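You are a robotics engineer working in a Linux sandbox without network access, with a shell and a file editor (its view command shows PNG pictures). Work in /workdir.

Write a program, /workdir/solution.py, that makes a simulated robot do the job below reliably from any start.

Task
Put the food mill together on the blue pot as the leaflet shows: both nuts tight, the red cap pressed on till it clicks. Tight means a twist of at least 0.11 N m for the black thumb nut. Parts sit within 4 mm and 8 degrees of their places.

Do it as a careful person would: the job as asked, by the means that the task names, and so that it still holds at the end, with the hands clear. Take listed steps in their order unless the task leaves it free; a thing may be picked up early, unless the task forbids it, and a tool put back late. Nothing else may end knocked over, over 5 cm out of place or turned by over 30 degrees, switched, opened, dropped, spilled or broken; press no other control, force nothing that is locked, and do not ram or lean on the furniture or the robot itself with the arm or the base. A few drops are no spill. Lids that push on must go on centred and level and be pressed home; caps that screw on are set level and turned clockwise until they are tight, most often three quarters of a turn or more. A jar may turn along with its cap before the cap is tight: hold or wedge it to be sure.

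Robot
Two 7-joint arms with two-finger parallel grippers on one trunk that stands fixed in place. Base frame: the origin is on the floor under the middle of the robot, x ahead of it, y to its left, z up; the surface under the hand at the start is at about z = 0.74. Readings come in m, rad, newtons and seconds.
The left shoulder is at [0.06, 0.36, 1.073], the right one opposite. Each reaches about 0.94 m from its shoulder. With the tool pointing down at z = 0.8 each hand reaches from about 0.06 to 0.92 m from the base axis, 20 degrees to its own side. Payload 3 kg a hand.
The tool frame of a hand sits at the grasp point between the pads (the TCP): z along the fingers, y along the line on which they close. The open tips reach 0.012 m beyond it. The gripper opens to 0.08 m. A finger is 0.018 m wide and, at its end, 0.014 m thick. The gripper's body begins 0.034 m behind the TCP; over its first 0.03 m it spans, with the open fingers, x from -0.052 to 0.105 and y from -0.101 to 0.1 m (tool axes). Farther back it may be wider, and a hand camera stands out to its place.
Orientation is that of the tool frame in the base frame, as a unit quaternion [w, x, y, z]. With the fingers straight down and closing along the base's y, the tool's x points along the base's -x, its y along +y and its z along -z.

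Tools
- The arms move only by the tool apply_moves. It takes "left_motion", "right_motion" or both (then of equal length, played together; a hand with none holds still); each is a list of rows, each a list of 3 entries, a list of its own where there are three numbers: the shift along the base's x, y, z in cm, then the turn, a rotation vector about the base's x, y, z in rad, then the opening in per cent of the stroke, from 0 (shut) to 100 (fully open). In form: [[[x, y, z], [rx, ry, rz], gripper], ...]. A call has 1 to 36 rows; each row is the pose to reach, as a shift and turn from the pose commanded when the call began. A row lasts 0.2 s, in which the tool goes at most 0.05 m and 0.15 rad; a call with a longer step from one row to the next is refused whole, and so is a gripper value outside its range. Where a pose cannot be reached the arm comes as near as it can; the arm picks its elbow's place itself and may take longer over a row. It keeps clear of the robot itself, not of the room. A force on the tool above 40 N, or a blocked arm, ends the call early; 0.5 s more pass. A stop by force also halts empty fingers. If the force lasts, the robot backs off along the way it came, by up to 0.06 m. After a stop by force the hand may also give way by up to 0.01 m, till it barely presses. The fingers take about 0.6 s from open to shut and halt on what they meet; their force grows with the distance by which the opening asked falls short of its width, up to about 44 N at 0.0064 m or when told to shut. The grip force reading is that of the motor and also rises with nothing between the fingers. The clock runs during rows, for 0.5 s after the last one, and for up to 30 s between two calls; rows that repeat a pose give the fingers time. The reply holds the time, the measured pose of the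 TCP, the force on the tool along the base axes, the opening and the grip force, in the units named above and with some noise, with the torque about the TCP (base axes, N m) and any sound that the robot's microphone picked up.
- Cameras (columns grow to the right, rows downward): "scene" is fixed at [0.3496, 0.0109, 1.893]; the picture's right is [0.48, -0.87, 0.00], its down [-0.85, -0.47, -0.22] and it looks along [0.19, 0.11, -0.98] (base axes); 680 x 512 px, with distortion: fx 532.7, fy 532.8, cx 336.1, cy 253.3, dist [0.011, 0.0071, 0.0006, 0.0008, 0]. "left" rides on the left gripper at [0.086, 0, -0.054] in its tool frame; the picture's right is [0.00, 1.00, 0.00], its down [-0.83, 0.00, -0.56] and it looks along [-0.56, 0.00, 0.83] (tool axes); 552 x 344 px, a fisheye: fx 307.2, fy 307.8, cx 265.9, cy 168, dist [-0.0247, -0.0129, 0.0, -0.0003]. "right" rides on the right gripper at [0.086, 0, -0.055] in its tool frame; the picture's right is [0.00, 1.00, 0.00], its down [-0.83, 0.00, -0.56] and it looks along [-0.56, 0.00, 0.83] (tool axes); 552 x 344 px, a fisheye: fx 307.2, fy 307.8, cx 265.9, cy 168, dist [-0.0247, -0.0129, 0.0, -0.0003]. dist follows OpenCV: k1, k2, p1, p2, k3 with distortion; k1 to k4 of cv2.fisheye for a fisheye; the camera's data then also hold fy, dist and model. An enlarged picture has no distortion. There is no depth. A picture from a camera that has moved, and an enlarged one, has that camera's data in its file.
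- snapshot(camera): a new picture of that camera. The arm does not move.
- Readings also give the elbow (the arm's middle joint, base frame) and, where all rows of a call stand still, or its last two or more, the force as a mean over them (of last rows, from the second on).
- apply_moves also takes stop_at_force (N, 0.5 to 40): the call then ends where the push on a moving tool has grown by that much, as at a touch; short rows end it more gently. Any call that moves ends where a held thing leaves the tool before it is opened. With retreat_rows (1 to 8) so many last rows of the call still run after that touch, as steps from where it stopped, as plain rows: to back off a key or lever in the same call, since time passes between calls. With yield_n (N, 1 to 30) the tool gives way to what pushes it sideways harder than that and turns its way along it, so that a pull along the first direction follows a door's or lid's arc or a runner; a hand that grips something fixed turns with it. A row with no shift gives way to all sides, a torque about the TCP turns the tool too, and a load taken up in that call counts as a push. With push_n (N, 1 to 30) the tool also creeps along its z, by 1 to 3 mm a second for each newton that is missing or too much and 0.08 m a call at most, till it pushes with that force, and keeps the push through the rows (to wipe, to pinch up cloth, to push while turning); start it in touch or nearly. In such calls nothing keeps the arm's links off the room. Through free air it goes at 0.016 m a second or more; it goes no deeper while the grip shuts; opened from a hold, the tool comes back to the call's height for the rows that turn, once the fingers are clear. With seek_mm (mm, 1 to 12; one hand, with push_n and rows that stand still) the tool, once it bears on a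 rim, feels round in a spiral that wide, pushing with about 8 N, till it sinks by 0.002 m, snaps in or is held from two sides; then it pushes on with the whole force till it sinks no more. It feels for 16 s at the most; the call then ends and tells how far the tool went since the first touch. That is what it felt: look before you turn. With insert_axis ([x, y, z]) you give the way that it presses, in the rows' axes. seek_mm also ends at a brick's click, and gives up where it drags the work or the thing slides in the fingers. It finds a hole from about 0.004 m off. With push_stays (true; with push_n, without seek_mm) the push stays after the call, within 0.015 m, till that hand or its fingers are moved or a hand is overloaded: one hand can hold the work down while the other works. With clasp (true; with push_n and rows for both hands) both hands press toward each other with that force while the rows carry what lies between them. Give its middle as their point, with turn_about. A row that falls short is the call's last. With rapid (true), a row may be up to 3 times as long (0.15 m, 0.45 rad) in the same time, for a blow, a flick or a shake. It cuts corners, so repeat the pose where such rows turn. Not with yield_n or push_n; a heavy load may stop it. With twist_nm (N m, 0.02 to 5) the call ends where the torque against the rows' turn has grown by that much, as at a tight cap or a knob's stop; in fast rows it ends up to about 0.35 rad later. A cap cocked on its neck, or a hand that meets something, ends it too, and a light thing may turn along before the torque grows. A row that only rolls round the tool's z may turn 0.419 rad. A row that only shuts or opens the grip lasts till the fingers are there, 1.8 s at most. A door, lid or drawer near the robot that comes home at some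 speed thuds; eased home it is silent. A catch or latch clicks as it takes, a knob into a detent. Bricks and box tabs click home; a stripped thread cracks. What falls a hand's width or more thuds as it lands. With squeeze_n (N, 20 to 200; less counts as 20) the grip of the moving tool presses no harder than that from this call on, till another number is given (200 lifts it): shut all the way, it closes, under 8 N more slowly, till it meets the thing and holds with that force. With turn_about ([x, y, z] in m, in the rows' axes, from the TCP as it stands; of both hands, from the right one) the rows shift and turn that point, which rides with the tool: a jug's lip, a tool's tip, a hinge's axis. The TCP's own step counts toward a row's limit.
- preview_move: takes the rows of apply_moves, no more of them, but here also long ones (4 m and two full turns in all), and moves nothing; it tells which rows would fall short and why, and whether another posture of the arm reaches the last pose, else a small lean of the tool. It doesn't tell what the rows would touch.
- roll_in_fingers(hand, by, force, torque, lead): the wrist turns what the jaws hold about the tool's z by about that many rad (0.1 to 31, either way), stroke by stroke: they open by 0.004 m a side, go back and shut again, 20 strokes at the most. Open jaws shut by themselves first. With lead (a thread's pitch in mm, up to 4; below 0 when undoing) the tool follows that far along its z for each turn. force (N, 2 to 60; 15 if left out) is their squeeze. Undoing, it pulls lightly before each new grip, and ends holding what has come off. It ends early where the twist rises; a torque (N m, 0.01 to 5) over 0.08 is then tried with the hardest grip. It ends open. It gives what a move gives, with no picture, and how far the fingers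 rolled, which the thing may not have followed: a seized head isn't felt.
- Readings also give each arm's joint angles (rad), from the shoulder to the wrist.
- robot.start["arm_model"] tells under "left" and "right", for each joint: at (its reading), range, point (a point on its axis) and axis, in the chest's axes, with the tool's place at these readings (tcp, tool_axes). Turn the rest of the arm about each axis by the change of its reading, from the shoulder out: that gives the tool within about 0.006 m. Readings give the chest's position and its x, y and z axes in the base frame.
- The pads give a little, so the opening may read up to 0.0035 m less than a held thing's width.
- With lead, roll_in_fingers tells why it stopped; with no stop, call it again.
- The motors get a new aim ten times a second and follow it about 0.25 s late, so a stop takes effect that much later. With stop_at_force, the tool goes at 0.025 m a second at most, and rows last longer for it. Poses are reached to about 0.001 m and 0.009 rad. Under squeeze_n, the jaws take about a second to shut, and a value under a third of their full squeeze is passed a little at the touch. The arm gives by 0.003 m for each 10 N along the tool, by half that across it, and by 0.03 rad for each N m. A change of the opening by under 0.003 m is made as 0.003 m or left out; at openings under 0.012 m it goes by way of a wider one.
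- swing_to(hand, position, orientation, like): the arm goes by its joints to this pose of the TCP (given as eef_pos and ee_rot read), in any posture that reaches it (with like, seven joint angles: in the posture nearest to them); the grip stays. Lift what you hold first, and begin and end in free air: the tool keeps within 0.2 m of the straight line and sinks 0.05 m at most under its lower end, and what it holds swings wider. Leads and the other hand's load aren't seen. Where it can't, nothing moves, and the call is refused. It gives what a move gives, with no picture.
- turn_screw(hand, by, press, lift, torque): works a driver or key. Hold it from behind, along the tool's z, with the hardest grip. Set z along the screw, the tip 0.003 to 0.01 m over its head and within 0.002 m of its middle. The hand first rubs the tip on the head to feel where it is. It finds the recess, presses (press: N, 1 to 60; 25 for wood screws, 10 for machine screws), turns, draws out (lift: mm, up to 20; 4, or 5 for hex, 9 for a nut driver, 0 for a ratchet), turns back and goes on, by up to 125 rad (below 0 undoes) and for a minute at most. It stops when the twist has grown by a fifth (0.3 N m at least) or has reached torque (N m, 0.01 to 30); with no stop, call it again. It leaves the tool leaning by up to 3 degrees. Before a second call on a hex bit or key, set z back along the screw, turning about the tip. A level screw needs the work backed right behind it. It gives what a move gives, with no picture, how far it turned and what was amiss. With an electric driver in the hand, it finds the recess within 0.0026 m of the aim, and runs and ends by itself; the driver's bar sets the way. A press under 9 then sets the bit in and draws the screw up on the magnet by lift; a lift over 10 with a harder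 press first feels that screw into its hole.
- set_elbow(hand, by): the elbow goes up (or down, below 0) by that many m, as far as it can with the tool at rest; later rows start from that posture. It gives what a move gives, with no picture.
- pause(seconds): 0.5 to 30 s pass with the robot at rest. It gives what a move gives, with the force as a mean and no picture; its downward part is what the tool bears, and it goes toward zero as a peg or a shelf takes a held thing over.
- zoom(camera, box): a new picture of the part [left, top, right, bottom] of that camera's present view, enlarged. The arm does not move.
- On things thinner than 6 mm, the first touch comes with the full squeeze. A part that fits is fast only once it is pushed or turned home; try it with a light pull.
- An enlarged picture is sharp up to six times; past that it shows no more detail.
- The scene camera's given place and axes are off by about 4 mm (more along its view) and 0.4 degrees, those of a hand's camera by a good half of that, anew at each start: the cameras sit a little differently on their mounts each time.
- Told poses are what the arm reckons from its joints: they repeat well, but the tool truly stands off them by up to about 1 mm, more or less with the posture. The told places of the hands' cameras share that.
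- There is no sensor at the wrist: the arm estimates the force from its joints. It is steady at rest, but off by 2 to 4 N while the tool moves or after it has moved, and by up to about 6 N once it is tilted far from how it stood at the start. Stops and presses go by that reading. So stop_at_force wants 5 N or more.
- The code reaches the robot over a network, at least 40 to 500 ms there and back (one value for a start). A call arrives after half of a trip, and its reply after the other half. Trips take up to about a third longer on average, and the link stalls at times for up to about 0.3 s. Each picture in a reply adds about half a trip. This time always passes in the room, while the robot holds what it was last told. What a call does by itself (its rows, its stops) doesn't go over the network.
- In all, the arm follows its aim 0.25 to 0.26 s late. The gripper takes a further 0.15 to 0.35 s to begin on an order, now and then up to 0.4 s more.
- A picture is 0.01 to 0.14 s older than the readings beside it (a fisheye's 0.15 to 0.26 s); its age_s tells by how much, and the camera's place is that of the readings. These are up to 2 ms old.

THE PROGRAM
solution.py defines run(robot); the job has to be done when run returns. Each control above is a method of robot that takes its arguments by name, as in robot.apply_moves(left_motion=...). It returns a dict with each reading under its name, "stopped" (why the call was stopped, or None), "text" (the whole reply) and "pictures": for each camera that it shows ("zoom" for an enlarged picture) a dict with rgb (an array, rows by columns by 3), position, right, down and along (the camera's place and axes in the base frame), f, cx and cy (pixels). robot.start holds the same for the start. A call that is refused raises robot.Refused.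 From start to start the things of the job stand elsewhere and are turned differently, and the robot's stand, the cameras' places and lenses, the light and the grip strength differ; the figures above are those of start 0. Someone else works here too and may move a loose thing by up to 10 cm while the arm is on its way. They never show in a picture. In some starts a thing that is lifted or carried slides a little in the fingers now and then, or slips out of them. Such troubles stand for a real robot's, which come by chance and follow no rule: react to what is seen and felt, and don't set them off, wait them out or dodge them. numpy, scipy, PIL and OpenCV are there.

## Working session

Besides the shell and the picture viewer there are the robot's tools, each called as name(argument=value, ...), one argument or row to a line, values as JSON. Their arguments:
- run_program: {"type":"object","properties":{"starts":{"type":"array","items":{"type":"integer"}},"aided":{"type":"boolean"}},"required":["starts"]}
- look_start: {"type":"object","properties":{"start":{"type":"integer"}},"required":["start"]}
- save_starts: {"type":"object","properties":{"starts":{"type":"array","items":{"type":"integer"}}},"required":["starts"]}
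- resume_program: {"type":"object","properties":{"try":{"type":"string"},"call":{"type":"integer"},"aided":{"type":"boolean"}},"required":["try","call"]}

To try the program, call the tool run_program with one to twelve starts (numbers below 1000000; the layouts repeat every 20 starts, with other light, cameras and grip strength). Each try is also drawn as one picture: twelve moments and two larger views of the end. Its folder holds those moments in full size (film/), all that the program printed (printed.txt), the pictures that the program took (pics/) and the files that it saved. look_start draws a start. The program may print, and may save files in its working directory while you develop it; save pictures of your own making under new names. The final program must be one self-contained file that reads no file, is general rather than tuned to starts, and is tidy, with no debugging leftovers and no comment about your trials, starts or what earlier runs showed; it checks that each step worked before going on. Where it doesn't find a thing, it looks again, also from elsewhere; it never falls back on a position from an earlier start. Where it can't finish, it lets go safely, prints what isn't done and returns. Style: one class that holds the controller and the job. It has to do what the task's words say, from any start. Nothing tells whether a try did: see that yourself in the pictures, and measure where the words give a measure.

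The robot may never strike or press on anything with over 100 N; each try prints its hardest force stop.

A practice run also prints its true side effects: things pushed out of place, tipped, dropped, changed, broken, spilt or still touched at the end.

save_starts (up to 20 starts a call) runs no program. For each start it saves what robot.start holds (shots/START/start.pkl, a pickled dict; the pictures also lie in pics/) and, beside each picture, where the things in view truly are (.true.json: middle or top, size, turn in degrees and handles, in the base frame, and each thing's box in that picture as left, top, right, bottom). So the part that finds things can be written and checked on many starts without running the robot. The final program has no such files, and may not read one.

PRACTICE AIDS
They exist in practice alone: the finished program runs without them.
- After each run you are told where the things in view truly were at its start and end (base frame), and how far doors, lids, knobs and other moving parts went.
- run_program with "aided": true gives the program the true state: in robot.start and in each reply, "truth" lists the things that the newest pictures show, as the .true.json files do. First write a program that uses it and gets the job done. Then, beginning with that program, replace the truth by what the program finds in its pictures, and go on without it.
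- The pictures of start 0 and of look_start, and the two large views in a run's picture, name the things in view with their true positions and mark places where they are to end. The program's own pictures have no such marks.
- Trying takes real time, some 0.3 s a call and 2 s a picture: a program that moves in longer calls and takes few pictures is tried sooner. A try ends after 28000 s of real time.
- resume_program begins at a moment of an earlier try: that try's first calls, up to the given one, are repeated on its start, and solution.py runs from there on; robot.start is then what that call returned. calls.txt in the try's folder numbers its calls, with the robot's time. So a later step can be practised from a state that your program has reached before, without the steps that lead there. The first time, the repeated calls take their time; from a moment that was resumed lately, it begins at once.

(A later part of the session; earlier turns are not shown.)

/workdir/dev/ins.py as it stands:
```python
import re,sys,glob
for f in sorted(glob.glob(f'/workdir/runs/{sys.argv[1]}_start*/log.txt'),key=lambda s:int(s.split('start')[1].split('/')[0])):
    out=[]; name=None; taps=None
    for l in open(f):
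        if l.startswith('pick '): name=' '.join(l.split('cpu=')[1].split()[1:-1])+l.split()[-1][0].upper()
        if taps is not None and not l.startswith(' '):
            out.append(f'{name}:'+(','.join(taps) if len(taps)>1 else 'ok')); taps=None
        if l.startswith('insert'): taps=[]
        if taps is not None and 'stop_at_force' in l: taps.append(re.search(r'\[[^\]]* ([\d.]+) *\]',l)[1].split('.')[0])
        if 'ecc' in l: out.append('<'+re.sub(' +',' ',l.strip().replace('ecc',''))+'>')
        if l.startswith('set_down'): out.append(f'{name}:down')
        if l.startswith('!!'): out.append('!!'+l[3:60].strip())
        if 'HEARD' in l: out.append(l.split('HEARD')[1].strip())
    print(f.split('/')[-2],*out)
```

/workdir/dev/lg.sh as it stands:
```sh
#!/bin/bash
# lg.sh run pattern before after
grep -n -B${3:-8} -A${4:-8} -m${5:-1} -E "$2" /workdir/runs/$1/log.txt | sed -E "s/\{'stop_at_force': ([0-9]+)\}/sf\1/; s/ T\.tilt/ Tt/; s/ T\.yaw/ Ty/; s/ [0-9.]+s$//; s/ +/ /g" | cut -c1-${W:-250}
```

run_program(
  starts=[113,116,103,111,100,104,105,108,109,115,118,119],
  aided=false,
)

```text
start 113: the program ran to its end; ended at 1274 s after 523 calls; force stops 0; side effects: none; picture: runs/034_start113/film.png
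truly, at the start (base frame, m): blue enamel pot middle [0.66, 0.224, 0.78], turned -166.0 degrees; mill hopper middle [0.589, 0.491, 0.788], turned -89.0 degrees; sieve disc middle [0.726, -0.215, 0.757], turned 157.0 degrees; mill paddle middle [0.451, -0.082, 0.791], turned 94.0 degrees; spacer sleeve middle [0.532, 0.06, 0.754], turned 119.0 degrees; cross bar middle [0.44, 0.563, 0.752], turned -95.0 degrees; mill crank middle [0.558, -0.124, 0.771], turned -123.0 degrees; black thumb nut middle [0.463, 0.109, 0.748], turned 41.0 degrees; black thumb nut middle [0.491, 0.194, 0.748], turned -155.0 degrees; red spindle cap middle [0.507, -0.299, 0.749], turned 47.0 degrees; paddle board middle [0.58, -0.125, 0.752], turned -90.0 degrees; hopper board middle [0.544, 0.49, 0.744], turned -89.0 degrees
truly, at the end (base frame, m): blue enamel pot middle [0.66, 0.223, 0.78], turned -166.0 degrees; mill hopper middle [0.661, 0.223, 0.841], turned -106.0 degrees; sieve disc middle [0.661, 0.222, 0.812], turned -160.0 degrees; mill paddle middle [0.661, 0.223, 0.851], turned 74.0 degrees; spacer sleeve middle [0.661, 0.222, 0.845], turned 41.0 degrees; cross bar middle [0.661, 0.223, 0.864], turned -106.0 degrees; mill crank middle [0.691, 0.214, 0.891], turned -16.0 degrees; black thumb nut middle [0.688, 0.317, 0.876], turned 45.0 degrees; black thumb nut middle [0.633, 0.129, 0.876], turned 123.0 degrees; red spindle cap middle [0.662, 0.223, 0.891], turned -163.0 degrees; hopper board middle [0.544, 0.49, 0.744], turned -89.0 degrees
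nut 2: the nut 2 is no longer where it was
the food mill is together
end t=1273.6 calls=523 cpu=141 real=1573

start 116: the program ran to its end; ended at 1192 s after 498 calls; force stops 0; side effects: none; picture: runs/034_start116/film.png
truly, at the start (base frame, m): blue enamel pot middle [0.56, 0.238, 0.78], turned -101.0 degrees; mill hopper middle [0.589, 0.538, 0.788], turned -89.0 degrees; sieve disc middle [0.686, -0.224, 0.757], turned 177.0 degrees; mill paddle middle [0.518, -0.265, 0.785], turned 102.0 degrees; spacer sleeve middle [0.484, 0.02, 0.762], turned 1.0 degrees; cross bar middle [0.438, 0.264, 0.744], turned 92.0 degrees; mill crank middle [0.508, -0.107, 0.771], turned -24.0 degrees; black thumb nut middle [0.677, 0.089, 0.748], turned 147.0 degrees; black thumb nut middle [0.415, -0.272, 0.748], turned 89.0 degrees; red spindle cap middle [0.471, -0.157, 0.757], turned 88.0 degrees; food mill leaflet middle [0.82, 0.212, 0.873], turned -87.0 degrees; paddle board middle [0.541, -0.095, 0.752], turned -92.0 degrees
truly, at the end (base frame, m): blue enamel pot middle [0.56, 0.237, 0.78], turned -101.0 degrees; mill hopper middle [0.56, 0.237, 0.841], turned -121.0 degrees; sieve disc middle [0.56, 0.237, 0.812], turned -128.0 degrees; mill paddle middle [0.561, 0.237, 0.851], turned 60.0 degrees; spacer sleeve middle [0.56, 0.236, 0.845], turned 6.0 degrees; cross bar middle [0.561, 0.237, 0.864], turned 59.0 degrees; mill crank middle [0.588, 0.221, 0.89], turned -30.0 degrees; black thumb nut middle [0.611, 0.321, 0.876], turned 78.0 degrees; red spindle cap middle [0.562, 0.236, 0.893], turned 118.0 degrees; hopper board middle [0.544, 0.537, 0.744], turned -89.0 degrees
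paddle: the paddle slipped out of the fingers
the food mill is together
end t=1192.1 calls=498 cpu=119 real=1512

start 103: the program ran to its end; ended at 1011 s after 412 calls; force stops 0; side effects: none; picture: runs/034_start103/film.png
truly, at the start (base frame, m): blue enamel pot middle [0.595, 0.044, 0.78], turned 170.0 degrees; mill hopper middle [0.571, 0.424, 0.788], turned 68.0 degrees; sieve disc middle [0.684, -0.339, 0.756], turned 116.0 degrees; mill paddle middle [0.465, -0.125, 0.791], turned 115.0 degrees; spacer sleeve middle [0.794, -0.176, 0.754], turned -50.0 degrees; cross bar middle [0.4, 0.299, 0.752], turned -82.0 degrees; mill crank middle [0.506, -0.241, 0.771], turned 153.0 degrees; black thumb nut middle [0.566, -0.312, 0.756], turned -36.0 degrees; black thumb nut middle [0.391, 0.035, 0.748], turned -154.0 degrees; red spindle cap middle [0.502, -0.317, 0.757], turned -102.0 degrees; food mill leaflet middle [0.892, 0.102, 0.873], turned -81.0 degrees; paddle board middle [0.53, -0.225, 0.752], turned -90.0 degrees; hopper board middle [0.521, 0.381, 0.744], turned -85.0 degrees
truly, at the end (base frame, m): blue enamel pot middle [0.593, 0.042, 0.78], turned 172.0 degrees; mill hopper middle [0.594, 0.041, 0.841], turned 59.0 degrees; sieve disc middle [0.594, 0.041, 0.812], turned 158.0 degrees; mill paddle middle [0.594, 0.042, 0.85], turned 59.0 degrees; spacer sleeve middle [0.594, 0.042, 0.845], turned -38.0 degrees; cross bar middle [0.594, 0.041, 0.864], turned -121.0 degrees; mill crank middle [0.568, 0.058, 0.891], turned 149.0 degrees; black thumb nut middle [0.543, -0.042, 0.876], turned 16.0 degrees; black thumb nut middle [0.645, 0.125, 0.876], turned -176.0 degrees; red spindle cap middle [0.593,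 0.042, 0.891], turned -72.0 degrees; hopper board middle [0.521, 0.381, 0.744], turned -85.0 degrees
the food mill is together
end t=1011.4 calls=412 cpu=88 real=1286

start 111: the program ran to its end; ended at 1246 s after 454 calls; force stops 0; side effects: none; picture: runs/034_start111/film.png
truly, at the start (base frame, m): blue enamel pot middle [0.749, 0.263, 0.78], turned -141.0 degrees; mill hopper middle [0.699, 0.545, 0.788], turned -89.0 degrees; sieve disc middle [0.79, -0.262, 0.754], turned -26.0 degrees; mill paddle middle [0.811, 0.051, 0.787], turned -60.0 degrees; spacer sleeve middle [0.702, 0.119, 0.754], turned -56.0 degrees; cross bar middle [0.557, 0.517, 0.752], turned 82.0 degrees; mill crank middle [0.704, -0.098, 0.771], turned 93.0 degrees; black thumb nut middle [0.587, 0.06, 0.752], turned 179.0 degrees; black thumb nut middle [0.534, 0.142, 0.748], turned 46.0 degrees; red spindle cap middle [0.616, -0.21, 0.757], turned -157.0 degrees; paddle board middle [0.714, -0.098, 0.752], turned -93.0 degrees; hopper board middle [0.654, 0.544, 0.744], turned -89.0 degrees
truly, at the end (base frame, m): blue enamel pot middle [0.749, 0.262, 0.78], turned -142.0 degrees; mill hopper middle [0.75, 0.263, 0.841], turned -120.0 degrees; sieve disc middle [0.75, 0.262, 0.812], turned -91.0 degrees; mill paddle middle [0.751, 0.262, 0.851], turned -120.0 degrees; spacer sleeve middle [0.751, 0.262, 0.845], turned 179.0 degrees; cross bar middle [0.751, 0.262, 0.864], turned 60.0 degrees; mill crank middle [0.778, 0.247, 0.891], turned -30.0 degrees; black thumb nut middle [0.702, 0.178, 0.876], turned 146.0 degrees; black thumb nut middle [0.799, 0.348, 0.876], turned 43.0 degrees; red spindle cap middle [0.752, 0.262, 0.892], turned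 -158.0 degrees; hopper board middle [0.654, 0.544, 0.744], turned -89.0 degrees
the food mill is together
end t=1245.5 calls=454 cpu=121 real=1519

start 100: the program ran to its end; ended at 1353 s after 589 calls; force stops 0; side effects: none; picture: runs/034_start100/film.png
truly, at the start (base frame, m): blue enamel pot middle [0.603, 0.143, 0.78], turned 178.0 degrees; mill hopper middle [0.636, 0.442, 0.788], turned 72.0 degrees; sieve disc middle [0.608, -0.299, 0.754], turned -3.0 degrees; mill paddle middle [0.61, 0.016, 0.786], turned -84.0 degrees; spacer sleeve middle [0.449, 0.217, 0.754], turned 34.0 degrees; cross bar middle [0.396, 0.274, 0.744], turned -88.0 degrees; mill crank middle [0.564, -0.165, 0.771], turned 103.0 degrees; black thumb nut middle [0.601, -0.408, 0.748], turned -14.0 degrees; black thumb nut middle [0.499, -0.093, 0.756], turned 73.0 degrees; red spindle cap middle [0.458, -0.013, 0.757], turned -59.0 degrees; paddle board middle [0.59, -0.142, 0.752], turned -89.0 degrees; hopper board middle [0.591, 0.406, 0.744], turned -89.0 degrees
truly, at the end (base frame, m): blue enamel pot middle [0.602, 0.143, 0.78], turned 178.0 degrees; mill hopper middle [0.602, 0.143, 0.841], turned 35.0 degrees; sieve disc middle [0.603, 0.143, 0.812], turned -5.0 degrees; mill paddle middle [0.603, 0.143, 0.85], turned -145.0 degrees; spacer sleeve middle [0.603, 0.144, 0.845], turned -30.0 degrees; cross bar middle [0.603, 0.143, 0.864], turned -145.0 degrees; mill crank middle [0.586, 0.168, 0.891], turned 125.0 degrees; black thumb nut middle [0.521, 0.087, 0.876], turned -35.0 degrees; black thumb nut middle [0.683, 0.198, 0.876], turned 14.0 degrees; red spindle cap middle [0.603, 0.143, 0.891], turned -59.0 degrees
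bar: the bar is no longer where it was
bar: the fingers missed the bar
bar: the fingers missed the bar
crank: the crank doesn't lie in the fingers as it should
the food mill is together
end t=1352.8 calls=589 cpu=132 real=1667

start 104: the program ran to its end; ended at 1123 s after 476 calls; force stops 0; side effects: none; picture: runs/034_start104/film.png
truly, at the start (base frame, m): blue enamel pot middle [0.614, 0.187, 0.78], turned 11.0 degrees; mill hopper middle [0.576, 0.504, 0.788], turned -79.0 degrees; sieve disc middle [0.61, -0.19, 0.757], turned -90.0 degrees; mill paddle middle [0.61, -0.06, 0.794], turned -90.0 degrees; spacer sleeve middle [0.671, -0.31, 0.754], turned 52.0 degrees; cross bar middle [0.419, 0.455, 0.752], turned -102.0 degrees; mill crank middle [0.505, -0.164, 0.771], turned -90.0 degrees; black thumb nut middle [0.385, 0.128, 0.748], turned 58.0 degrees; black thumb nut middle [0.459, -0.084, 0.756], turned 37.0 degrees; red spindle cap middle [0.412, -0.153, 0.757], turned -119.0 degrees; food mill leaflet middle [0.903, 0.202, 0.873], turned -85.0 degrees; hopper board middle [0.532, 0.495, 0.744], turned -79.0 degrees; paddle board middle [0.53, -0.125, 0.752], turned -90.0 degrees
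truly, at the end (base frame, m): blue enamel pot middle [0.613, 0.186, 0.78], turned 11.0 degrees; mill hopper middle [0.613, 0.187, 0.841], turned -125.0 degrees; sieve disc middle [0.613, 0.188, 0.812], turned -33.0 degrees; mill paddle middle [0.613, 0.187, 0.851], turned -125.0 degrees; spacer sleeve middle [0.612, 0.187, 0.845], turned 110.0 degrees; cross bar middle [0.613, 0.187, 0.864], turned -125.0 degrees; mill crank middle [0.638, 0.169, 0.89], turned -35.0 degrees; black thumb nut middle [0.556, 0.107, 0.876], turned 18.0 degrees; black thumb nut middle [0.67, 0.267, 0.876], turned 48.0 degrees; red spindle cap middle [0.613, 0.186, 0.892], turned -74.0 degrees; hopper board middle [0.532, 0.495, 0.744], turned -79.0 degrees
sleeve: the sleeve is no longer where it was
the food mill is together
end t=1123.3 calls=476 cpu=108 real=1417

start 105: the program ran to its end; ended at 1376 s after 505 calls; force stops 0; side effects: none; picture: runs/034_start105/film.png
truly, at the start (base frame, m): blue enamel pot middle [0.673, 0.266, 0.78], turned -11.0 degrees; mill hopper middle [0.672, 0.522, 0.788], turned -95.0 degrees; sieve disc middle [0.743, -0.176, 0.757], turned -68.0 degrees; mill paddle middle [0.656, 0.082, 0.79], turned -133.0 degrees; spacer sleeve middle [0.532, 0.259, 0.754], turned 2.0 degrees; cross bar middle [0.546, 0.626, 0.752], turned -104.0 degrees; mill crank middle [0.635, -0.101, 0.771], turned 108.0 degrees; black thumb nut middle [0.458, 0.003, 0.748], turned 32.0 degrees; black thumb nut middle [0.548, 0.167, 0.748], turned -72.0 degrees; red spindle cap middle [0.788, 0.042, 0.757], turned -45.0 degrees; paddle board middle [0.661, -0.051, 0.752], turned -87.0 degrees
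truly, at the end (base frame, m): blue enamel pot middle [0.678, 0.264, 0.78], turned -14.0 degrees; mill hopper middle [0.678, 0.264, 0.841], turned -131.0 degrees; sieve disc middle [0.677, 0.264, 0.812], turned -25.0 degrees; mill paddle middle [0.678, 0.263, 0.851], turned 49.0 degrees; spacer sleeve middle [0.678, 0.263, 0.845], turned -75.0 degrees; cross bar middle [0.679, 0.264, 0.864], turned -131.0 degrees; mill crank middle [0.702, 0.243, 0.89], turned -41.0 degrees; black thumb nut middle [0.613, 0.19, 0.876], turned 18.0 degrees; black thumb nut middle [0.742, 0.337, 0.876], turned -178.0 degrees; red spindle cap middle [0.679, 0.262, 0.892], turned -90.0 degrees; hopper board middle [0.628, 0.526, 0.744], turned -95.0 degrees
crank: the crank is no longer where it was
the food mill is together
end t=1375.8 calls=505 cpu=153 real=1618

start 108: the program ran to its end; ended at 1117 s after 430 calls; force stops 0; side effects: none; picture: runs/034_start108/film.png
truly, at the start (base frame, m): blue enamel pot middle [0.627, 0.223, 0.78], turned -16.0 degrees; mill hopper middle [0.683, 0.473, 0.788], turned -93.0 degrees; sieve disc middle [0.756, -0.196, 0.757], turned -173.0 degrees; mill paddle middle [0.772, -0.053, 0.791], turned 99.0 degrees; spacer sleeve middle [0.477, 0.138, 0.754], turned 121.0 degrees; cross bar middle [0.518, 0.586, 0.752], turned -69.0 degrees; mill crank middle [0.653, -0.039, 0.771], turned -102.0 degrees; black thumb nut middle [0.491, 0.188, 0.748], turned -172.0 degrees; black thumb nut middle [0.648, 0.05, 0.756], turned -27.0 degrees; red spindle cap middle [0.453, 0.037, 0.749], turned 101.0 degrees; paddle board middle [0.636, -0.079, 0.752], turned -92.0 degrees; hopper board middle [0.63, 0.513, 0.744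], turned -89.0 degrees
truly, at the end (base frame, m): blue enamel pot middle [0.626, 0.223, 0.78], turned -16.0 degrees; mill hopper middle [0.627, 0.223, 0.841], turned -107.0 degrees; sieve disc middle [0.627, 0.223, 0.812], turned -117.0 degrees; mill paddle middle [0.627, 0.223, 0.851], turned 73.0 degrees; spacer sleeve middle [0.628, 0.222, 0.845], turned 12.0 degrees; cross bar middle [0.627, 0.223, 0.864], turned -107.0 degrees; mill crank middle [0.657, 0.214, 0.891], turned -17.0 degrees; black thumb nut middle [0.656, 0.317, 0.876], turned 105.0 degrees; black thumb nut middle [0.598, 0.13, 0.876], turned -92.0 degrees; red spindle cap middle [0.628, 0.222, 0.892], turned 130.0 degrees; hopper board middle [0.63, 0.513, 0.744], turned -89.0 degrees
the food mill is together
end t=1117.0 calls=430 cpu=102 real=1371

start 109: the program ran to its end; ended at 1384 s after 597 calls; force stops 0; side effects: none; picture: runs/034_start109/film.png
truly, at the start (base frame, m): blue enamel pot middle [0.663, 0.233, 0.78], turned -69.0 degrees; mill hopper middle [0.642, 0.589, 0.788], turned -9.0 degrees; sieve disc middle [0.696, -0.198, 0.755], turned 99.0 degrees; mill paddle middle [0.77, 0.072, 0.789], turned -1.0 degrees; spacer sleeve middle [0.564, -0.135, 0.762], turned -108.0 degrees; cross bar middle [0.586, 0.4, 0.749], turned -171.0 degrees; mill crank middle [0.606, -0.025, 0.771], turned 69.0 degrees; black thumb nut middle [0.5, -0.04, 0.756], turned 41.0 degrees; black thumb nut middle [0.526, 0.171, 0.748], turned -66.0 degrees; red spindle cap middle [0.488, -0.102, 0.757], turned -36.0 degrees; paddle board middle [0.641, -0.041, 0.752], turned -96.0 degrees; hopper board middle [0.648, 0.552, 0.744], turned -86.0 degrees
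truly, at the end (base frame, m): blue enamel pot middle [0.663, 0.233, 0.78], turned -69.0 degrees; mill hopper middle [0.664, 0.234, 0.841], turned -93.0 degrees; sieve disc middle [0.663, 0.234, 0.812], turned 159.0 degrees; mill paddle middle [0.664, 0.235, 0.851], turned 87.0 degrees; spacer sleeve middle [0.664, 0.234, 0.845], turned -171.0 degrees; cross bar middle [0.664, 0.235, 0.864], turned -93.0 degrees; mill crank middle [0.695, 0.233, 0.891], turned -3.0 degrees; black thumb nut middle [0.659, 0.136, 0.876], turned 56.0 degrees; black thumb nut middle [0.669, 0.332, 0.876], turned -166.0 degrees; red spindle cap middle [0.665, 0.235, 0.891], turned -6.0 degrees; hopper board middle [0.648, 0.552, 0.744], turned -86.0 degrees
disc: the disc slipped out of the fingers
disc: the disc slipped out of the fingers
sleeve: the sleeve is no longer where it was
crank: the crank slipped out of the fingers
the food mill is together
end t=1383.9 calls=597 cpu=160 real=1665

start 115: the program ran to its end; ended at 1161 s after 453 calls; force stops 0; side effects: none; picture: runs/034_start115/film.png
truly, at the start (base frame, m): blue enamel pot middle [0.669, 0.116, 0.78], turned 168.0 degrees; mill hopper middle [0.681, 0.409, 0.788], turned -90.0 degrees; sieve disc middle [0.787, -0.238, 0.756], turned -146.0 degrees; mill paddle middle [0.509, 0.005, 0.783], turned -175.0 degrees; spacer sleeve middle [0.603, -0.392, 0.754], turned 91.0 degrees; cross bar middle [0.483, 0.308, 0.751], turned -99.0 degrees; mill crank middle [0.594, -0.272, 0.771], turned -26.0 degrees; black thumb nut middle [0.54, -0.201, 0.756], turned -159.0 degrees; black thumb nut middle [0.743, -0.053, 0.748], turned -92.0 degrees; red spindle cap middle [0.68, -0.154, 0.757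], turned -44.0 degrees; paddle board middle [0.63, -0.225, 0.752], turned -90.0 degrees; food mill leaflet middle [0.916, 0.097, 0.873], turned -92.0 degrees; hopper board middle [0.636, 0.409, 0.744], turned -90.0 degrees
truly, at the end (base frame, m): blue enamel pot middle [0.668, 0.115, 0.78], turned 168.0 degrees; mill hopper middle [0.669, 0.116, 0.841], turned -129.0 degrees; sieve disc middle [0.669, 0.116, 0.812], turned -117.0 degrees; mill paddle middle [0.669, 0.116, 0.851], turned 52.0 degrees; spacer sleeve middle [0.669, 0.116, 0.845], turned 149.0 degrees; cross bar middle [0.669, 0.116, 0.864], turned -128.0 degrees; mill crank middle [0.644, 0.135, 0.89], turned 142.0 degrees; black thumb nut middle [0.608, 0.039, 0.876], turned -178.0 degrees; black thumb nut middle [0.73, 0.192, 0.876], turned -179.0 degrees; red spindle cap middle [0.668, 0.117, 0.892], turned -104.0 degrees
disc: the disc slipped out of the fingers
the food mill is together
end t=1160.6 calls=453 cpu=111 real=1441

start 118: the program ran to its end; ended at 1228 s after 468 calls; force stops 0; side effects: none; picture: runs/034_start118/film.png
truly, at the start (base frame, m): blue enamel pot middle [0.69, 0.081, 0.78], turned -16.0 degrees; mill hopper middle [0.675, 0.365, 0.788], turned -90.0 degrees; sieve disc middle [0.743, -0.308, 0.757], turned -173.0 degrees; mill paddle middle [0.766, -0.176, 0.791], turned -114.0 degrees; spacer sleeve middle [0.459, -0.295, 0.754], turned -111.0 degrees; cross bar middle [0.505, 0.284, 0.752], turned -116.0 degrees; mill crank middle [0.579, -0.28, 0.771], turned 89.0 degrees; black thumb nut middle [0.555, -0.049, 0.748], turned 149.0 degrees; black thumb nut middle [0.508, 0.028, 0.748], turned -13.0 degrees; red spindle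 cap middle [0.59, -0.418, 0.749], turned 19.0 degrees; paddle board middle [0.63, -0.225, 0.752], turned -90.0 degrees; hopper board middle [0.63, 0.365, 0.744], turned -90.0 degrees; food mill leaflet middle [0.969, 0.109, 0.873], turned -85.0 degrees
truly, at the end (base frame, m): blue enamel pot middle [0.689, 0.081, 0.78], turned -17.0 degrees; mill hopper middle [0.69, 0.08, 0.841], turned -133.0 degrees; sieve disc middle [0.69, 0.08, 0.812], turned -116.0 degrees; mill paddle middle [0.689, 0.08, 0.85], turned -132.0 degrees; spacer sleeve middle [0.689, 0.081, 0.845], turned -69.0 degrees; cross bar middle [0.69, 0.08, 0.864], turned -133.0 degrees; mill crank middle [0.667, 0.101, 0.891], turned 138.0 degrees; black thumb nut middle [0.757, 0.152, 0.876], turned 30.0 degrees; black thumb nut middle [0.624, 0.008, 0.876], turned 0.0 degrees; red spindle cap middle [0.689, 0.081, 0.891], turned 78.0 degrees
the food mill is together
end t=1228.1 calls=468 cpu=91 real=1475

start 119: the program ran to its end; ended at 1156 s after 503 calls; force stops 0; side effects: none; picture: runs/034_start119/film.png
truly, at the start (base frame, m): blue enamel pot middle [0.649, 0.101, 0.78], turned -129.0 degrees; mill hopper middle [0.625, 0.467, 0.788], turned -89.0 degrees; sieve disc middle [0.66, -0.24, 0.757], turned -90.0 degrees; mill paddle middle [0.761, -0.077, 0.784], turned 0.0 degrees; spacer sleeve middle [0.506, 0.051, 0.754], turned 170.0 degrees; cross bar middle [0.474, 0.198, 0.744], turned 111.0 degrees; mill crank middle [0.555, -0.214, 0.771], turned -90.0 degrees; black thumb nut middle [0.448, 0.038, 0.748], turned 169.0 degrees; black thumb nut middle [0.399, -0.322, 0.748], turned 33.0 degrees; red spindle cap middle [0.74, -0.363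, 0.749], turned -146.0 degrees; paddle board middle [0.58, -0.175, 0.752], turned -90.0 degrees; food mill leaflet middle [0.917, 0.115, 0.873], turned -86.0 degrees
truly, at the end (base frame, m): blue enamel pot middle [0.648, 0.1, 0.78], turned -129.0 degrees; mill hopper middle [0.649, 0.1, 0.841], turned -113.0 degrees; sieve disc middle [0.649, 0.101, 0.812], turned -45.0 degrees; mill paddle middle [0.649, 0.1, 0.85], turned 66.0 degrees; spacer sleeve middle [0.649, 0.099, 0.845], turned 76.0 degrees; cross bar middle [0.648, 0.1, 0.864], turned 67.0 degrees; mill crank middle [0.677, 0.088, 0.891], turned -23.0 degrees; black thumb nut middle [0.688, 0.19, 0.876], turned -160.0 degrees; black thumb nut middle [0.61, 0.01, 0.876], turned 32.0 degrees; red spindle cap middle [0.649, 0.1, 0.891], turned -86.0 degrees; hopper board middle [0.58, 0.466, 0.744], turned -89.0 degrees
bar: the bar is no longer where it was
the food mill is together
end t=1155.5 calls=503 cpu=108 real=1459
```

```bash
cd /workdir; cp -r src old/src_034; for d in runs/034_*; do echo "$(basename $d) snap=$(grep -c "HEARD.*snap\|HEARD.*click" $d/log.txt) torque=$(grep -c 'torque asked' $d/log.txt) thud=$(grep -c 'thud' $d/log.txt) other=$(grep -o "HEARD '[^']*'" $d/log.txt | sort | uniq -c | tr '\n' ' ' | cut -c1-150)"; done; python3 dev/ins.py 034 | tail -15; W=200 dev/lg.sh 034_start100 "fingers missed" 16 3 2
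```

```text
034_start100 snap=1 torque=4 thud=0 other=      1 HEARD 'snap' 
034_start103 snap=1 torque=4 thud=0 other=      1 HEARD 'snap' 
034_start104 snap=1 torque=4 thud=0 other=      1 HEARD 'snap' 
034_start105 snap=1 torque=4 thud=0 other=      1 HEARD 'snap' 
034_start108 snap=1 torque=4 thud=0 other=      1 HEARD 'snap' 
034_start109 snap=1 torque=4 thud=0 other=      1 HEARD 'snap' 
034_start111 snap=1 torque=4 thud=0 other=      1 HEARD 'snap' 
034_start113 snap=1 torque=4 thud=0 other=      1 HEARD 'snap' 
034_start115 snap=1 torque=4 thud=0 other=      1 HEARD 'snap' 
034_start116 snap=1 torque=4 thud=1 other=      1 HEARD 'snap'       1 HEARD 'thud' 
034_start118 snap=1 torque=4 thud=0 other=      1 HEARD 'snap' 
034_start119 snap=1 torque=4 thud=0 other=      1 HEARD 'snap' 
034_start100 hopperL:ok discR:ok paddleR:down < [-0. 0.6]> paddleR:ok < drag [0.3 0.1]> sleeveL:897,897,864 < drag [-0.2 0.6]> < after [0. 0.]> !!bar: the bar is no longer where it was < after [ 0.2 -0.3]> !!bar: the fingers missed the bar < after [ 0.1 -0.2]> !!bar: the fingers missed the bar < after [ 0. -0.1]> < [ 0.2 -0.1]> barL:884,884,884,884,884,873 nut 1L:ok nut 2R:ok !!crank: the crank doesn't lie in the fingers as it should crankR:down crankR:ok capR:ok 'snap' !!the food mill is together !!end t=1352.8 calls=589 cpu=132 real=1667
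034_start103 hopperL:ok discR:ok < [ 0.1 -0.1]> paddleR:ok < drag [ 1. -0.4]> sleeveR:896,862 < drag [-0.3 -0.5]> < after [0. 0.]> < [0.1 0.3]> barR:ok nut 1L:ok nut 2R:ok crankR:ok capR:ok 'snap' !!the food mill is together !!end t=1011.4 calls=412 cpu=88 real=1286
034_start104 hopperL:ok discR:ok < [0.1 0.6]> paddleL:ok < drag [-0. 0.1]> !!sleeve: the sleeve is no longer where it was sleeveR:ok < drag [-0.3 0.6]> < after [0. 0.]> < [-0.5 -0.5]> barL:882,873 nut 1L:ok nut 2R:ok crankL:ok capL:ok 'snap' !!the food mill is together !!end t=1123.3 calls=476 cpu=108 real=1417
034_start105 hopperL:ok discR:down discL:ok < [-0.5 -0.6]> paddleL:ok < drag [-0.5 -0.2]> sleeveL:ok < drag [-0.5 -0.8]> < after [0. 0.]> < [ 0.5 -0. ]> barL:ok nut 1L:ok nut 2L:ok !!crank: the crank is no longer where it was crankR:down crankL:ok capL:ok 'snap' !!the food mill is together !!end t=1375.8 calls=505 cpu=153 real=1618
034_start108 hopperL:ok discR:down discL:ok < [-0.7 -0.7]> paddleL:ok < drag [-0.6 -0.8]> sleeveL:ok < drag [-0.6 0.4]> < after [0. 0.]> < [ 0.8 -0.6]> barL:ok nut 1L:ok nut 2R:ok crankL:ok capL:ok 'snap' !!the food mill is together !!end t=1117.0 calls=430 cpu=102 real=1371
034_start109 hopperL:ok !!disc: the disc slipped out of the fingers discR:down !!disc: the disc slipped out of the fingers discL:ok < [-0.1 -1.3]> paddleL:ok < drag [-1. -1.3]> !!sleeve: the sleeve is no longer where it was sleeveL:896,861 < drag [ 0.3 -0.4]> < after [0. 0.]> barL:down < [-0.2 0.8]> barL:ok nut 1L:ok nut 2L:ok crankL:down !!crank: the crank slipped out of the fingers crankL:ok capL:ok 'snap' !!the food mill is together !!end t=1383.9 calls=597 cpu=160 real=1665
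034_start111 hopperL:ok discR:down discL:ok < [ 0.5 -0.4]> paddleL:ok < drag [ 0.3 -0.2]> sleeveL:ok < after [-0.3 -0.3]> < [ 0.1 -0.5]> barL:ok nut 1L:ok nut 2L:down nut 2L:ok crankR:down crankL:ok capL:ok 'snap' !!the food mill is together !!end t=1245.5 calls=454 cpu=121 real=1519
034_start113 hopperL:ok discR:down discL:ok < [-0.3 -1.2]> paddleL:ok < drag [ 0.3 -1. ]> sleeveL:ok < after [-0.1 -0.2]> < [-0.1 -0.7]> barL:884,875 nut 1L:ok !!nut 2: the nut 2 is no longer where it was nut 2L:ok crankL:ok capL:ok 'snap' !!the food mill is together !!end t=1273.6 calls=523 cpu=141 real=1573
034_start115 hopperL:ok !!disc: the disc slipped out of the fingers discR:ok < [ 0.1 -0.5]> paddleL:ok < drag [ 0.5 -0.4]> sleeveR:ok < drag [ 0.8 -0.1]> < after [0. 0.]> < [-0.4 0.2]> barL:ok nut 1R:down nut 1L:ok nut 2L:ok crankR:ok capR:ok 'snap' !!the food mill is together !!end t=1160.6 calls=453 cpu=111 real=1441
034_start116 hopperL:ok discR:ok 'thud' !!paddle: the paddle slipped out of the fingers < [0.9 0.3]> paddleR:ok < drag [1.6 0.4]> sleeveL:ok < drag [ 1.7 -1.2]> < after [0. 0.]> barL:down < [-0.3 0.5]> barL:ok nut 1L:ok nut 2R:ok crankL:ok capL:ok 'snap' !!the food mill is together !!end t=1192.1 calls=498 cpu=119 real=1512
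034_start118 hopperL:ok discR:ok < [ 0.4 -0.3]> paddleR:ok < drag [ 0.1 -0. ]> sleeveL:ok < drag [0.3 0.8]> < after [0. 0.]> < [0.1 0.3]> barL:882,882,882,872 nut 1L:ok nut 2R:ok crankR:908,908,908,908,908,908,908,908 crankR:ok capR:ok 'snap' !!the food mill is together !!end t=1228.1 calls=468 cpu=91 real=1475
034_start119 hopperL:ok discR:ok < [-0.8 0.9]> paddleR:ok < drag [-0.9 1. ]> sleeveL:ok < drag [-0.5 -0.3]> < after [0. 0.]> !!bar: the bar is no longer where it was < after [ 0.2 -0.4]> barL:down < [ 0.2 -0.8]> barL:ok nut 1L:ok nut 2R:ok crankL:ok capR:ok 'snap' !!the food mill is together !!end t=1155.5 calls=503 cpu=108 real=1459
127- fit62 #228 paddle q=0.90 at [603.2 142.9 807.9] moved [0.7 0.1 0.1] tilt 0.3 yaw 53.7 
128- fit63 #230 hopper q=0.95 at [603.1 143. 800.4] moved [ 0.1 0. -0. ] tilt 0.2 yaw 53.5 
129- fit64 #232 paddle q=0.89 at [603.3 142.9 807.9] moved [0. 0. 0.] tilt 0.3 yaw 53.8 
130- ecc after [ 0.2 -0.3]
131- fit65 #236 bar q=0.14 at [391.1 276.6 737.1] moved [-4.8 2.6 -3. ] tilt 0.6 yaw 85.1 
132- fit66 #236 bar q=0.34 at [387.5 280.2 734. ] moved [-8.3 6.2 -6.2] tilt 14.1 yaw 89.9 
133- fit67 #240 bar q=0.24 at [393.9 276.8 740.2] moved [-1.9 2.8 0.1] tilt 0.5 yaw 92.2 
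134- fit68 #240 bar q=0.35 at [388.2 275.1 733.7] moved [-7.6 1.2 -6.4] tilt 13.2 yaw 89.8 
135-survey #240 t=407.6 cpu=57 0.03
136- {'pot': [602.0, 143.0, 740.0], 'hopper': [603.0, 143.0, 800.0], 'disc': [602.0, 142.0, 802.0], 'paddle': [603.0, 143.0, 808.0], 'sleeve': [603.0, 143.0, 832.0], 'leaflet': [866.0, 146.0, 740.0], 
137- fit69 #276 bar q=1.00 at [412.8 337. 740.4] moved [0.8 1. 0.4] tilt 0.9 yaw 92.3 
138-plan_fitting #276 t=457.4 cpu=64 bar
139- -> left pitch/yaw at pick [0. 0. 0.] -88 goal 53
140-pick #276 t=457.4 cpu=65 bar left
141- fit70 #278 bar q=1.00 at [413.3 337.1 739.9] moved [ 0.6 0.2 -0.5] tilt 0.1 yaw 92.2 
142- #280 t=466.9 l [413.9 336.6 760.5] w 0.0381 F [-1.3, -0.7, -0.9] M [0.01, -0.18, 0.03] sf8 STOP stopped in row 9 (left hand): the force on the tool changed by as much as was as
143:!! bar: the fingers missed the bar
144-recover #282 t=469.5 cpu=65
145-find_mill #282 t=469.5 cpu=65
146- fit71 #286 hopper q=0.98 at [603. 142.6 800.1] moved [-0.1 -0.4 -0.3] tilt 0.3 yaw 53.3 
147-install #286 t=476.0 cpu=66 bar J [[0.216, 0.141, 0.232], [-0.298, -0.466, -0.407]]
148-centre_paddle #286 t=476.0 cpu=66
149- fit72 #292 hopper q=0.95 at [602.9 143.1 800.3] moved [-0. 0.5 -0. ] tilt 0.3 yaw 53.5 
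150- fit73 #294 paddle q=0.89 at [603.1 143. 807.9] moved [-0.1 0.5 -0. ] tilt 0.3 yaw 53.7 
151- fit74 #296 hopper q=0.95 at [602.9 143.2 800.3] moved [0. 0.1 0. ] tilt 0.3 yaw 53.5 
152- fit75 #298 paddle q=0.89 at [603.1 143. 807.9] moved [0. 0.1 0. ] tilt 0.3 yaw 53.7 
153- ecc after [ 0.1 -0.2]
154- fit76 #302 bar q=1.00 at [412.4 336.8 740.9] moved [-1. -0.3 1. ] tilt 0.8 yaw 92.3 
155-plan_fitting #302 t=494.2 cpu=69 bar
156- -> left pitch/yaw at pick [0. 0. 0.] -88 goal 54
157-pick #302 t=494.2 cpu=70 bar left
158- fit77 #304 bar q=1.00 at [413.7 337. 739.7] moved [ 1.3 0.2 -1.2] tilt 0.2 yaw 92.1 
159- #306 t=503.7 l [414. 337. 760.5] w 0.0381 F [-0.1, 0.0, -0.2] M [-0.05, -0.1, -0.03] sf8 STOP stopped in row 9 (left hand): the force on the tool changed by as much as was as
160:!! bar: the fingers missed the bar
161-recover #308 t=506.2 cpu=70
162-find_mill #308 t=506.2 cpu=70
163- fit78 #312 hopper q=0.99 at [602.6 143.1 800.2] moved [-0.4 -0.1 -0.1] tilt 0.2 yaw 53.4 
```

View /workdir/runs/034_start116/film.png

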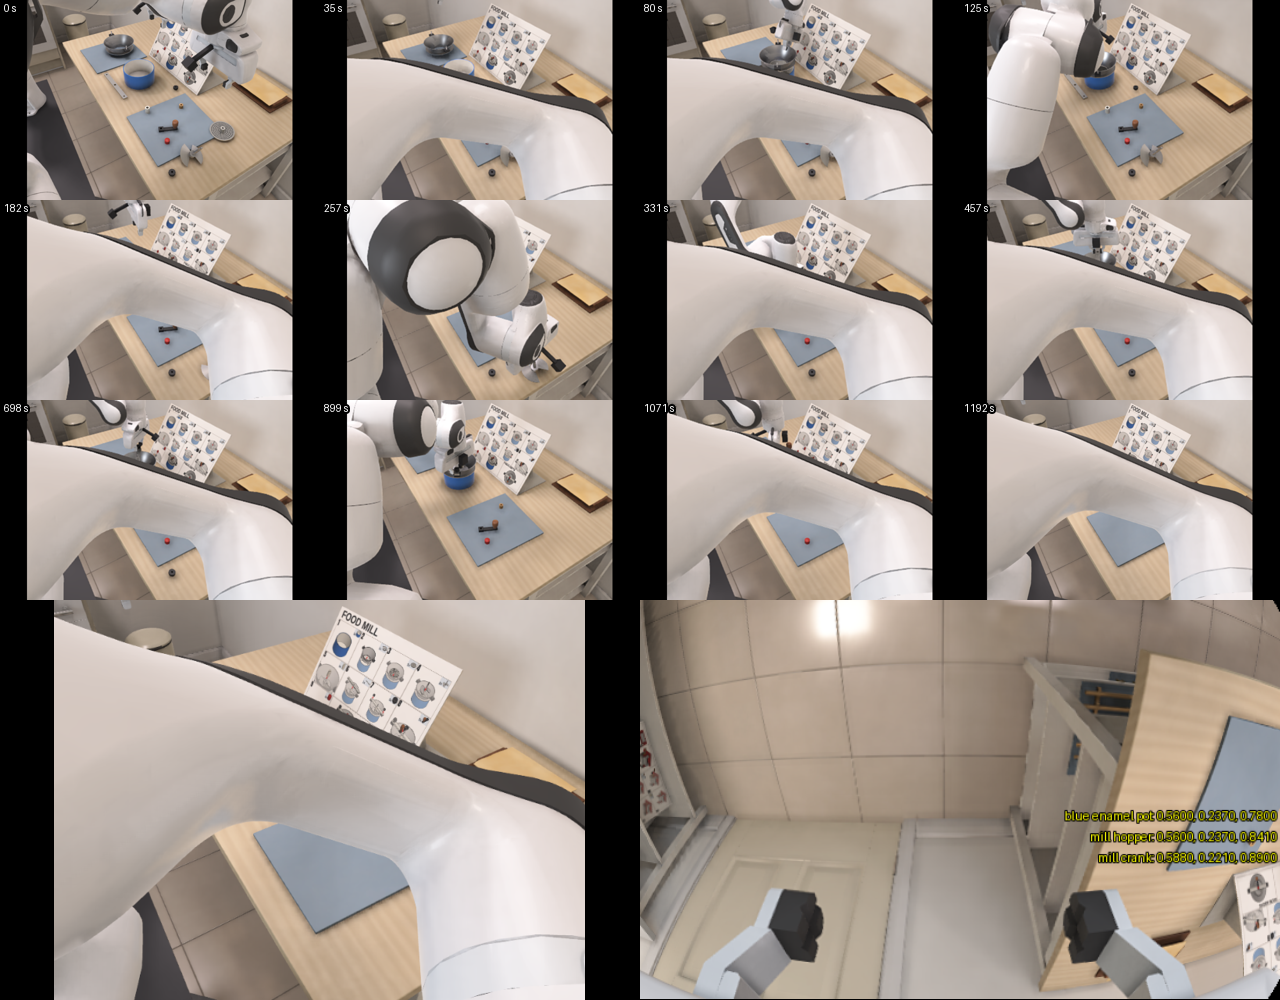

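```bash
cd /workdir && sed -n 164,182p runs/034_start100/log.txt | cut -c1-170; W=170 dev/lg.sh 034_start100 "crank doesn't" 9 22; echo; grep -n -A45 "^line_up" runs/034_start118/log.txt | grep -E "crank|paddle|insert|line_up" | tail -42 | cut -c1-150
```

```text
install #312 t=512.7 cpu=71 bar J [[0.201, 0.14, 0.25], [-0.298, -0.466, -0.408]]
centre_paddle #312 t=512.7 cpu=71
  fit79 #318 hopper q=0.95 at [603.1 143.1 800.4] moved [ 0.5 -0.   0. ] tilt 0.2 yaw 53.6  0.5s
  fit80 #320 paddle q=0.86 at [603.2 143.  808. ] moved [0.5 0.  0.1] tilt 0.2 yaw 53.7  0.8s
  fit81 #322 hopper q=0.95 at [603.2 143.1 800.5] moved [ 0.1 -0.   0.1] tilt 0.2 yaw 53.6  0.6s
  fit82 #324 paddle q=0.82 at [603.3 143.  808.3] moved [0.  0.  0.3] tilt 0.2 yaw 53.8  0.9s
   ecc after [ 0.  -0.1]
  fit83 #328 bar q=1.00 at [412.7 336.9 740.4] moved [-1.  -0.1  0.7] tilt 0.7 yaw 92.3  0.3s
plan_fitting #328 t=530.8 cpu=75 bar
   -> left pitch/yaw at pick [0. 0. 0.] -88 goal 54
pick #328 t=530.8 cpu=75 bar left
  fit84 #330 bar q=1.00 at [413.5 337.1 739.7] moved [ 0.8  0.2 -0.7] tilt 0.1 yaw 92.1  0.1s
    #332 t=540.5 l [413.8 337.4 753.5] w 0.0381 F [-1.0, 0.7, -0.9] M [-0.16, -0.26, -0.01] {'stop_at_force': 8} 
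line_up #334 t=543.7 cpu=76 0.935 J [[0.03, 0.089, 0.03], [-0.298, -0.466, -0.407]]
  fit85 #336 bar q=0.93 at [631.4 121.7 940.4] moved [ 0.  -0.3  0.1] tilt 0.4 yaw 53.9  0.1s
  fit86 #336 bar q=0.93 at [631.3 121.7 940.4] moved [ 0.  -0.3  0.1] tilt 0.4 yaw 53.9  0.1s
  fit87 #336 bar q=0.90 at [630.8 121.  940. ] moved [-0.5 -1.  -0.3] tilt 0.4 yaw 53.9  0.2s
  fit88 #341 hopper q=0.96 at [603.9 143.6 800.4] moved [ 0.7  0.6 -0. ] tilt 0.4 yaw 54.3  0.5s
  fit89 #343 paddle q=0.84 at [604.3 143.3 807.7] moved [ 1.   0.4 -0.6] tilt 0.4 yaw 53.4  0.8s
277-line_up #500 t=1192.0 cpu=107 2.349 J [[-0.785, -0.429, 0.047], [0.148, 0.403, 0.154]]
278- fit138 #502 crank q=0.52 at [579.1 116.4 949.3] moved [0.9 0.2 0.3] tilt 2.4 yaw 134.8 
279- fit139 #502 crank q=0.31 at [575.5 119. 952.9] moved [-2.6 2.9 3.9] tilt 1.2 yaw 132.4 
280- fit140 #502 crank q=0.38 at [575.2 120. 950.4] moved [-2.9 3.9 1.4] tilt 8.0 yaw 135.1 
281- fit141 #507 paddle q=0.59 at [603.1 142.6 806.9] moved [-0.3 1.1 -0.8] tilt 0.4 yaw 39.1 
282- fit142 #509 crank q=0.37 at [603.2 141.7 908.3] moved [ 0.8 -0.3 0.2] tilt 4.1 yaw 124.8 
283- fit143 #509 crank q=0.29 at [599.1 145.1 911.4] moved [-3.3 3.1 3.2] tilt 0.4 yaw 126.7 
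284- fit144 #509 crank q=0.25 at [604.5 137.6 912.9] moved [ 2.1 -4.3 4.8] tilt 13.9 yaw 132.6 
285- fit145 #509 crank q=0.77 at [598.1 148.3 901.7] moved [-4.3 6.3 -6.4] tilt 31.0 yaw 150.5 
286:!! crank: the crank doesn't lie in the fingers as it should
287-recover #509 t=1202.8 cpu=110
288-set_down #509 t=1202.8 cpu=110
289- #511 t=1211.1 r [ 516.5 -196.6 763.6] w 0.019 F [0.9, 0.7, 0.3] M [-0.17, 0.26, -0.16] sf6 STOP stopped in row 14 (right hand): the force on the tool changed by as m
290-release #511 t=1211.1 cpu=110
291-find_mill #513 t=1213.8 cpu=110
292- fit146 #517 bar on hopper q=0.69 at [602.2 142.6 857.7] moved [-0.9 -0.3 -1.6] tilt 2.6 yaw 34.9 
293- fit147 #517 bar on hopper q=0.94 at [602.4 142.4 859.4] moved [-0.8 -0.6 0. ] tilt 1.3 yaw 34.6 
294-install #517 t=1220.5 cpu=112 crank J [[-0.784, -0.431, 0.045], [0.581, 0.688, 0.192]]
295- fit148 #521 crank q=0.42 at [ 517. -184.7 749.5] moved [-3.6 -4.9 -0.5] tilt 2.7 yaw 88.1 
296- fit149 #521 crank q=0.58 at [ 519.8 -185.8 748.1] moved [-0.8 -6. -1.9] tilt 5.0 yaw 87.4 
297-plan_fitting #521 t=1228.5 cpu=114 crank
298- -> right pitch/yaw at pick [ 0.7 5. -0. ] 87 goal 119
299-pick #521 t=1228.5 cpu=116 crank right
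300- fit150 #523 crank q=0.59 at [ 516.4 -185.4 747.6] moved [-3.3 0.4 -0.6] tilt 5.6 yaw 83.9 
301- #525 t=1240.3 r [ 518.1 -185.9 763.1] w 0.035 F [0.1, 1.1, 2.9] M [-0.27, 0.15, -0.2] sf8 
302-line_up #527 t=1243.5 cpu=117 2.071 J [[-0.784, -0.431, 0.045], [0.162, 0.337, 0.18]]
303- fit151 #529 crank q=0.76 at [571. 125.5 949.1] moved [ 0.4 -0.1 0.9] tilt 1.3 yaw 119.3 
304- fit152 #529 crank q=0.82 at [571.2 125.3 949.2] moved [ 0.5 -0.3 1. ] tilt 1.7 yaw 119.2 
305- fit153 #529 crank q=0.76 at [571.2 125. 949.4] moved [ 0.5 -0.6 1.2] tilt 1.8 yaw 119.5 
306- fit154 #534 paddle q=0.75 at [603.1 142.7 807.2] moved [0.8 0.7 0.3] tilt 0.2 yaw 33.7 
307- fit155 #536 crank q=0.80 at [603.2 141.8 908.6] moved [ 0. -0.1 0.3] tilt 1.5 yaw 123.8 
308- fit156 #536 crank q=0.81 at [603.3 141.6 908.8] moved [ 0.2 -0.4 0.5] tilt 1.3 yaw 123.7 

93-centre_paddle #170 t=317.7 cpu=37
95-  fit52 #178 paddle q=0.93 at [689.5  81.9 807.4] moved [-0.1 -0.2 -0.1] tilt 0.1 yaw 51.2  0.9s
97-  fit54 #182 paddle q=0.93 at [689.6  81.9 807.4] moved [ 0.1  0.  -0. ] tilt 0.1 yaw 51.2  1.0s
108:line_up #201 t=372.2 cpu=42 0.89 J [[0.216, 0.239, -0.044], [-0.15, -0.501, -0.546]]
113-  fit61 #210 paddle q=0.88 at [689.4  81.8 807.2] moved [ 0.1  0.6 -0.2] tilt 0.2 yaw 51.1  0.9s
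118-  fit66 #215 paddle q=0.88 at [689.3  81.7 807.1] moved [-0. -0. -0.] tilt 0.2 yaw 51.2  0.9s
120-insert #215 t=385.8 cpu=47 0.89 0.0007
134:line_up #251 t=472.8 cpu=53 -1.571 J [[0.899, 0.66, -0.223], [-0.15, -0.501, -0.545]]
145-insert #262 t=486.3 cpu=56 -1.571 0.0007
169:line_up #307 t=748.7 cpu=66 0.524 J [[-0.274, -0.468, -0.431], [0.581, 0.541, 0.127]]
180-insert #318 t=760.2 cpu=69 0.524 0.0007
197-install #351 t=989.8 cpu=73 crank J [[-0.276, -0.466, -0.431], [0.272, 0.588, 0.353]]
198-  fit106 #355 crank q=0.90 at [ 578.  -309.7  747.7] moved [2.  0.3 7.7] tilt 0.3 yaw 88.8  0.5s
199-  fit107 #355 crank q=0.92 at [ 577.9 -309.6  747.9] moved [1.9 0.4 7.9] tilt 0.2 yaw 88.9  0.6s
200-plan_fitting #355 t=997.8 cpu=74 crank
202-pick #355 t=997.8 cpu=75 crank right
203-  fit108 #357 crank q=0.87 at [ 578.3 -309.9  748.4] moved [ 0.3 -0.2  0.7] tilt 0.2 yaw 88.8  0.1s
205:line_up #361 t=1012.9 cpu=76 2.4 J [[-0.276, -0.468, -0.431], [-0.155, 0.375, 0.232]]
206-  fit109 #363 crank q=0.61 at [666.7  53.6 948.2] moved [ 0.8 -0.3 -0.1] tilt 3.2 yaw 137.1  0.1s
207-  fit110 #363 crank q=0.74 at [665.   55.1 946.7] moved [-0.9  1.1 -1.6] tilt 2.9 yaw 136.6  0.1s
208-  fit111 #363 crank q=0.72 at [665.9  55.  947.3] moved [ 0.   1.  -1.1] tilt 3.1 yaw 137.6  0.2s
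209-  fit112 #368 paddle q=0.91 at [690.6  79.1 808.1] moved [ 1.3 -1.   1. ] tilt 0.2 yaw 47.6  1.1s
210-  fit113 #370 crank q=0.66 at [690.4  78.8 909. ] moved [0.1 0.  0. ] tilt 0.4 yaw 137.8  0.2s
211-  fit114 #370 crank q=0.58 at [691.2  78.2 909.6] moved [ 0.8 -0.6  0.6] tilt 0.2 yaw 138.8  0.2s
212-  fit115 #370 crank q=0.78 at [688.9  80.5 908.4] moved [-1.5  1.7 -0.6] tilt 3.5 yaw 138.2  0.2s
213-  fit116 #372 paddle q=0.89 at [690.6  79.  808.1] moved [-0.  -0.  -0.1] tilt 0.2 yaw 47.6  1.1s
214-insert #372 t=1025.5 cpu=80 2.4 0.0007
223:line_up #406 t=1103.8 cpu=80 2.4 J [[-0.278, -0.466, -0.429], [0.34, 0.913, 0.435]]
224-  fit117 #408 crank q=0.64 at [667.5  52.5 948.7] moved [ 0.4 -0.6 -0.2] tilt 2.3 yaw 136.8  0.2s
225-  fit118 #408 crank q=0.67 at [667.9  52.1 949.1] moved [ 0.8 -1.1  0.2] tilt 2.4 yaw 136.7  0.1s
226-  fit119 #408 crank q=0.70 at [669.3  51.1 950.2] moved [ 2.2 -2.1  1.3] tilt 3.4 yaw 136.9  0.2s
227-  fit120 #413 paddle q=0.92 at [690.5  79.1 808.2] moved [-0.1  0.   0.1] tilt 0.2 yaw 47.6  1.0s
228-  fit121 #415 crank q=0.66 at [690.2  79.1 908.9] moved [-0.4  0.  -0.1] tilt 0.8 yaw 137.4  0.1s
229-  fit122 #415 crank q=0.61 at [690.5  79.  908.9] moved [-0.1 -0.  -0.1] tilt 0.1 yaw 137.5  0.1s
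230-  fit123 #415 crank q=0.69 at [688.1  81.2 907.3] moved [-2.4  2.1 -1.6] tilt 2.2 yaw 137.5  0.2s
231-  fit124 #417 paddle q=0.79 at [690.5  79.3 807.6] moved [-0.   0.2 -0.5] tilt 0.2 yaw 47.7  1.1s
232-insert #417 t=1114.4 cpu=84 2.4 0.0012
235-  fit125 #425 crank q=0.86 at [689.8  79.6 869.8] moved [-0.5 -0.1  1. ] tilt 4.2 yaw 137.9  0.5s
245:line_up #435 t=1159.7 cpu=86 1.047 J [[-0.278, -0.468, -0.429], [-0.182, 0.414, 0.068]]
249-  fit133 #442 paddle q=0.83 at [690.6  79.1 807.2] moved [ 0.1 -0.2 -0.5] tilt 0.9 yaw 47.5  0.8s
253-  fit137 #446 paddle q=0.86 at [690.6  79.1 807.3] moved [0.  0.  0.1] tilt 0.9 yaw 47.6  1.1s
254-insert #446 t=1172.3 cpu=89 1.047 0.0007
```

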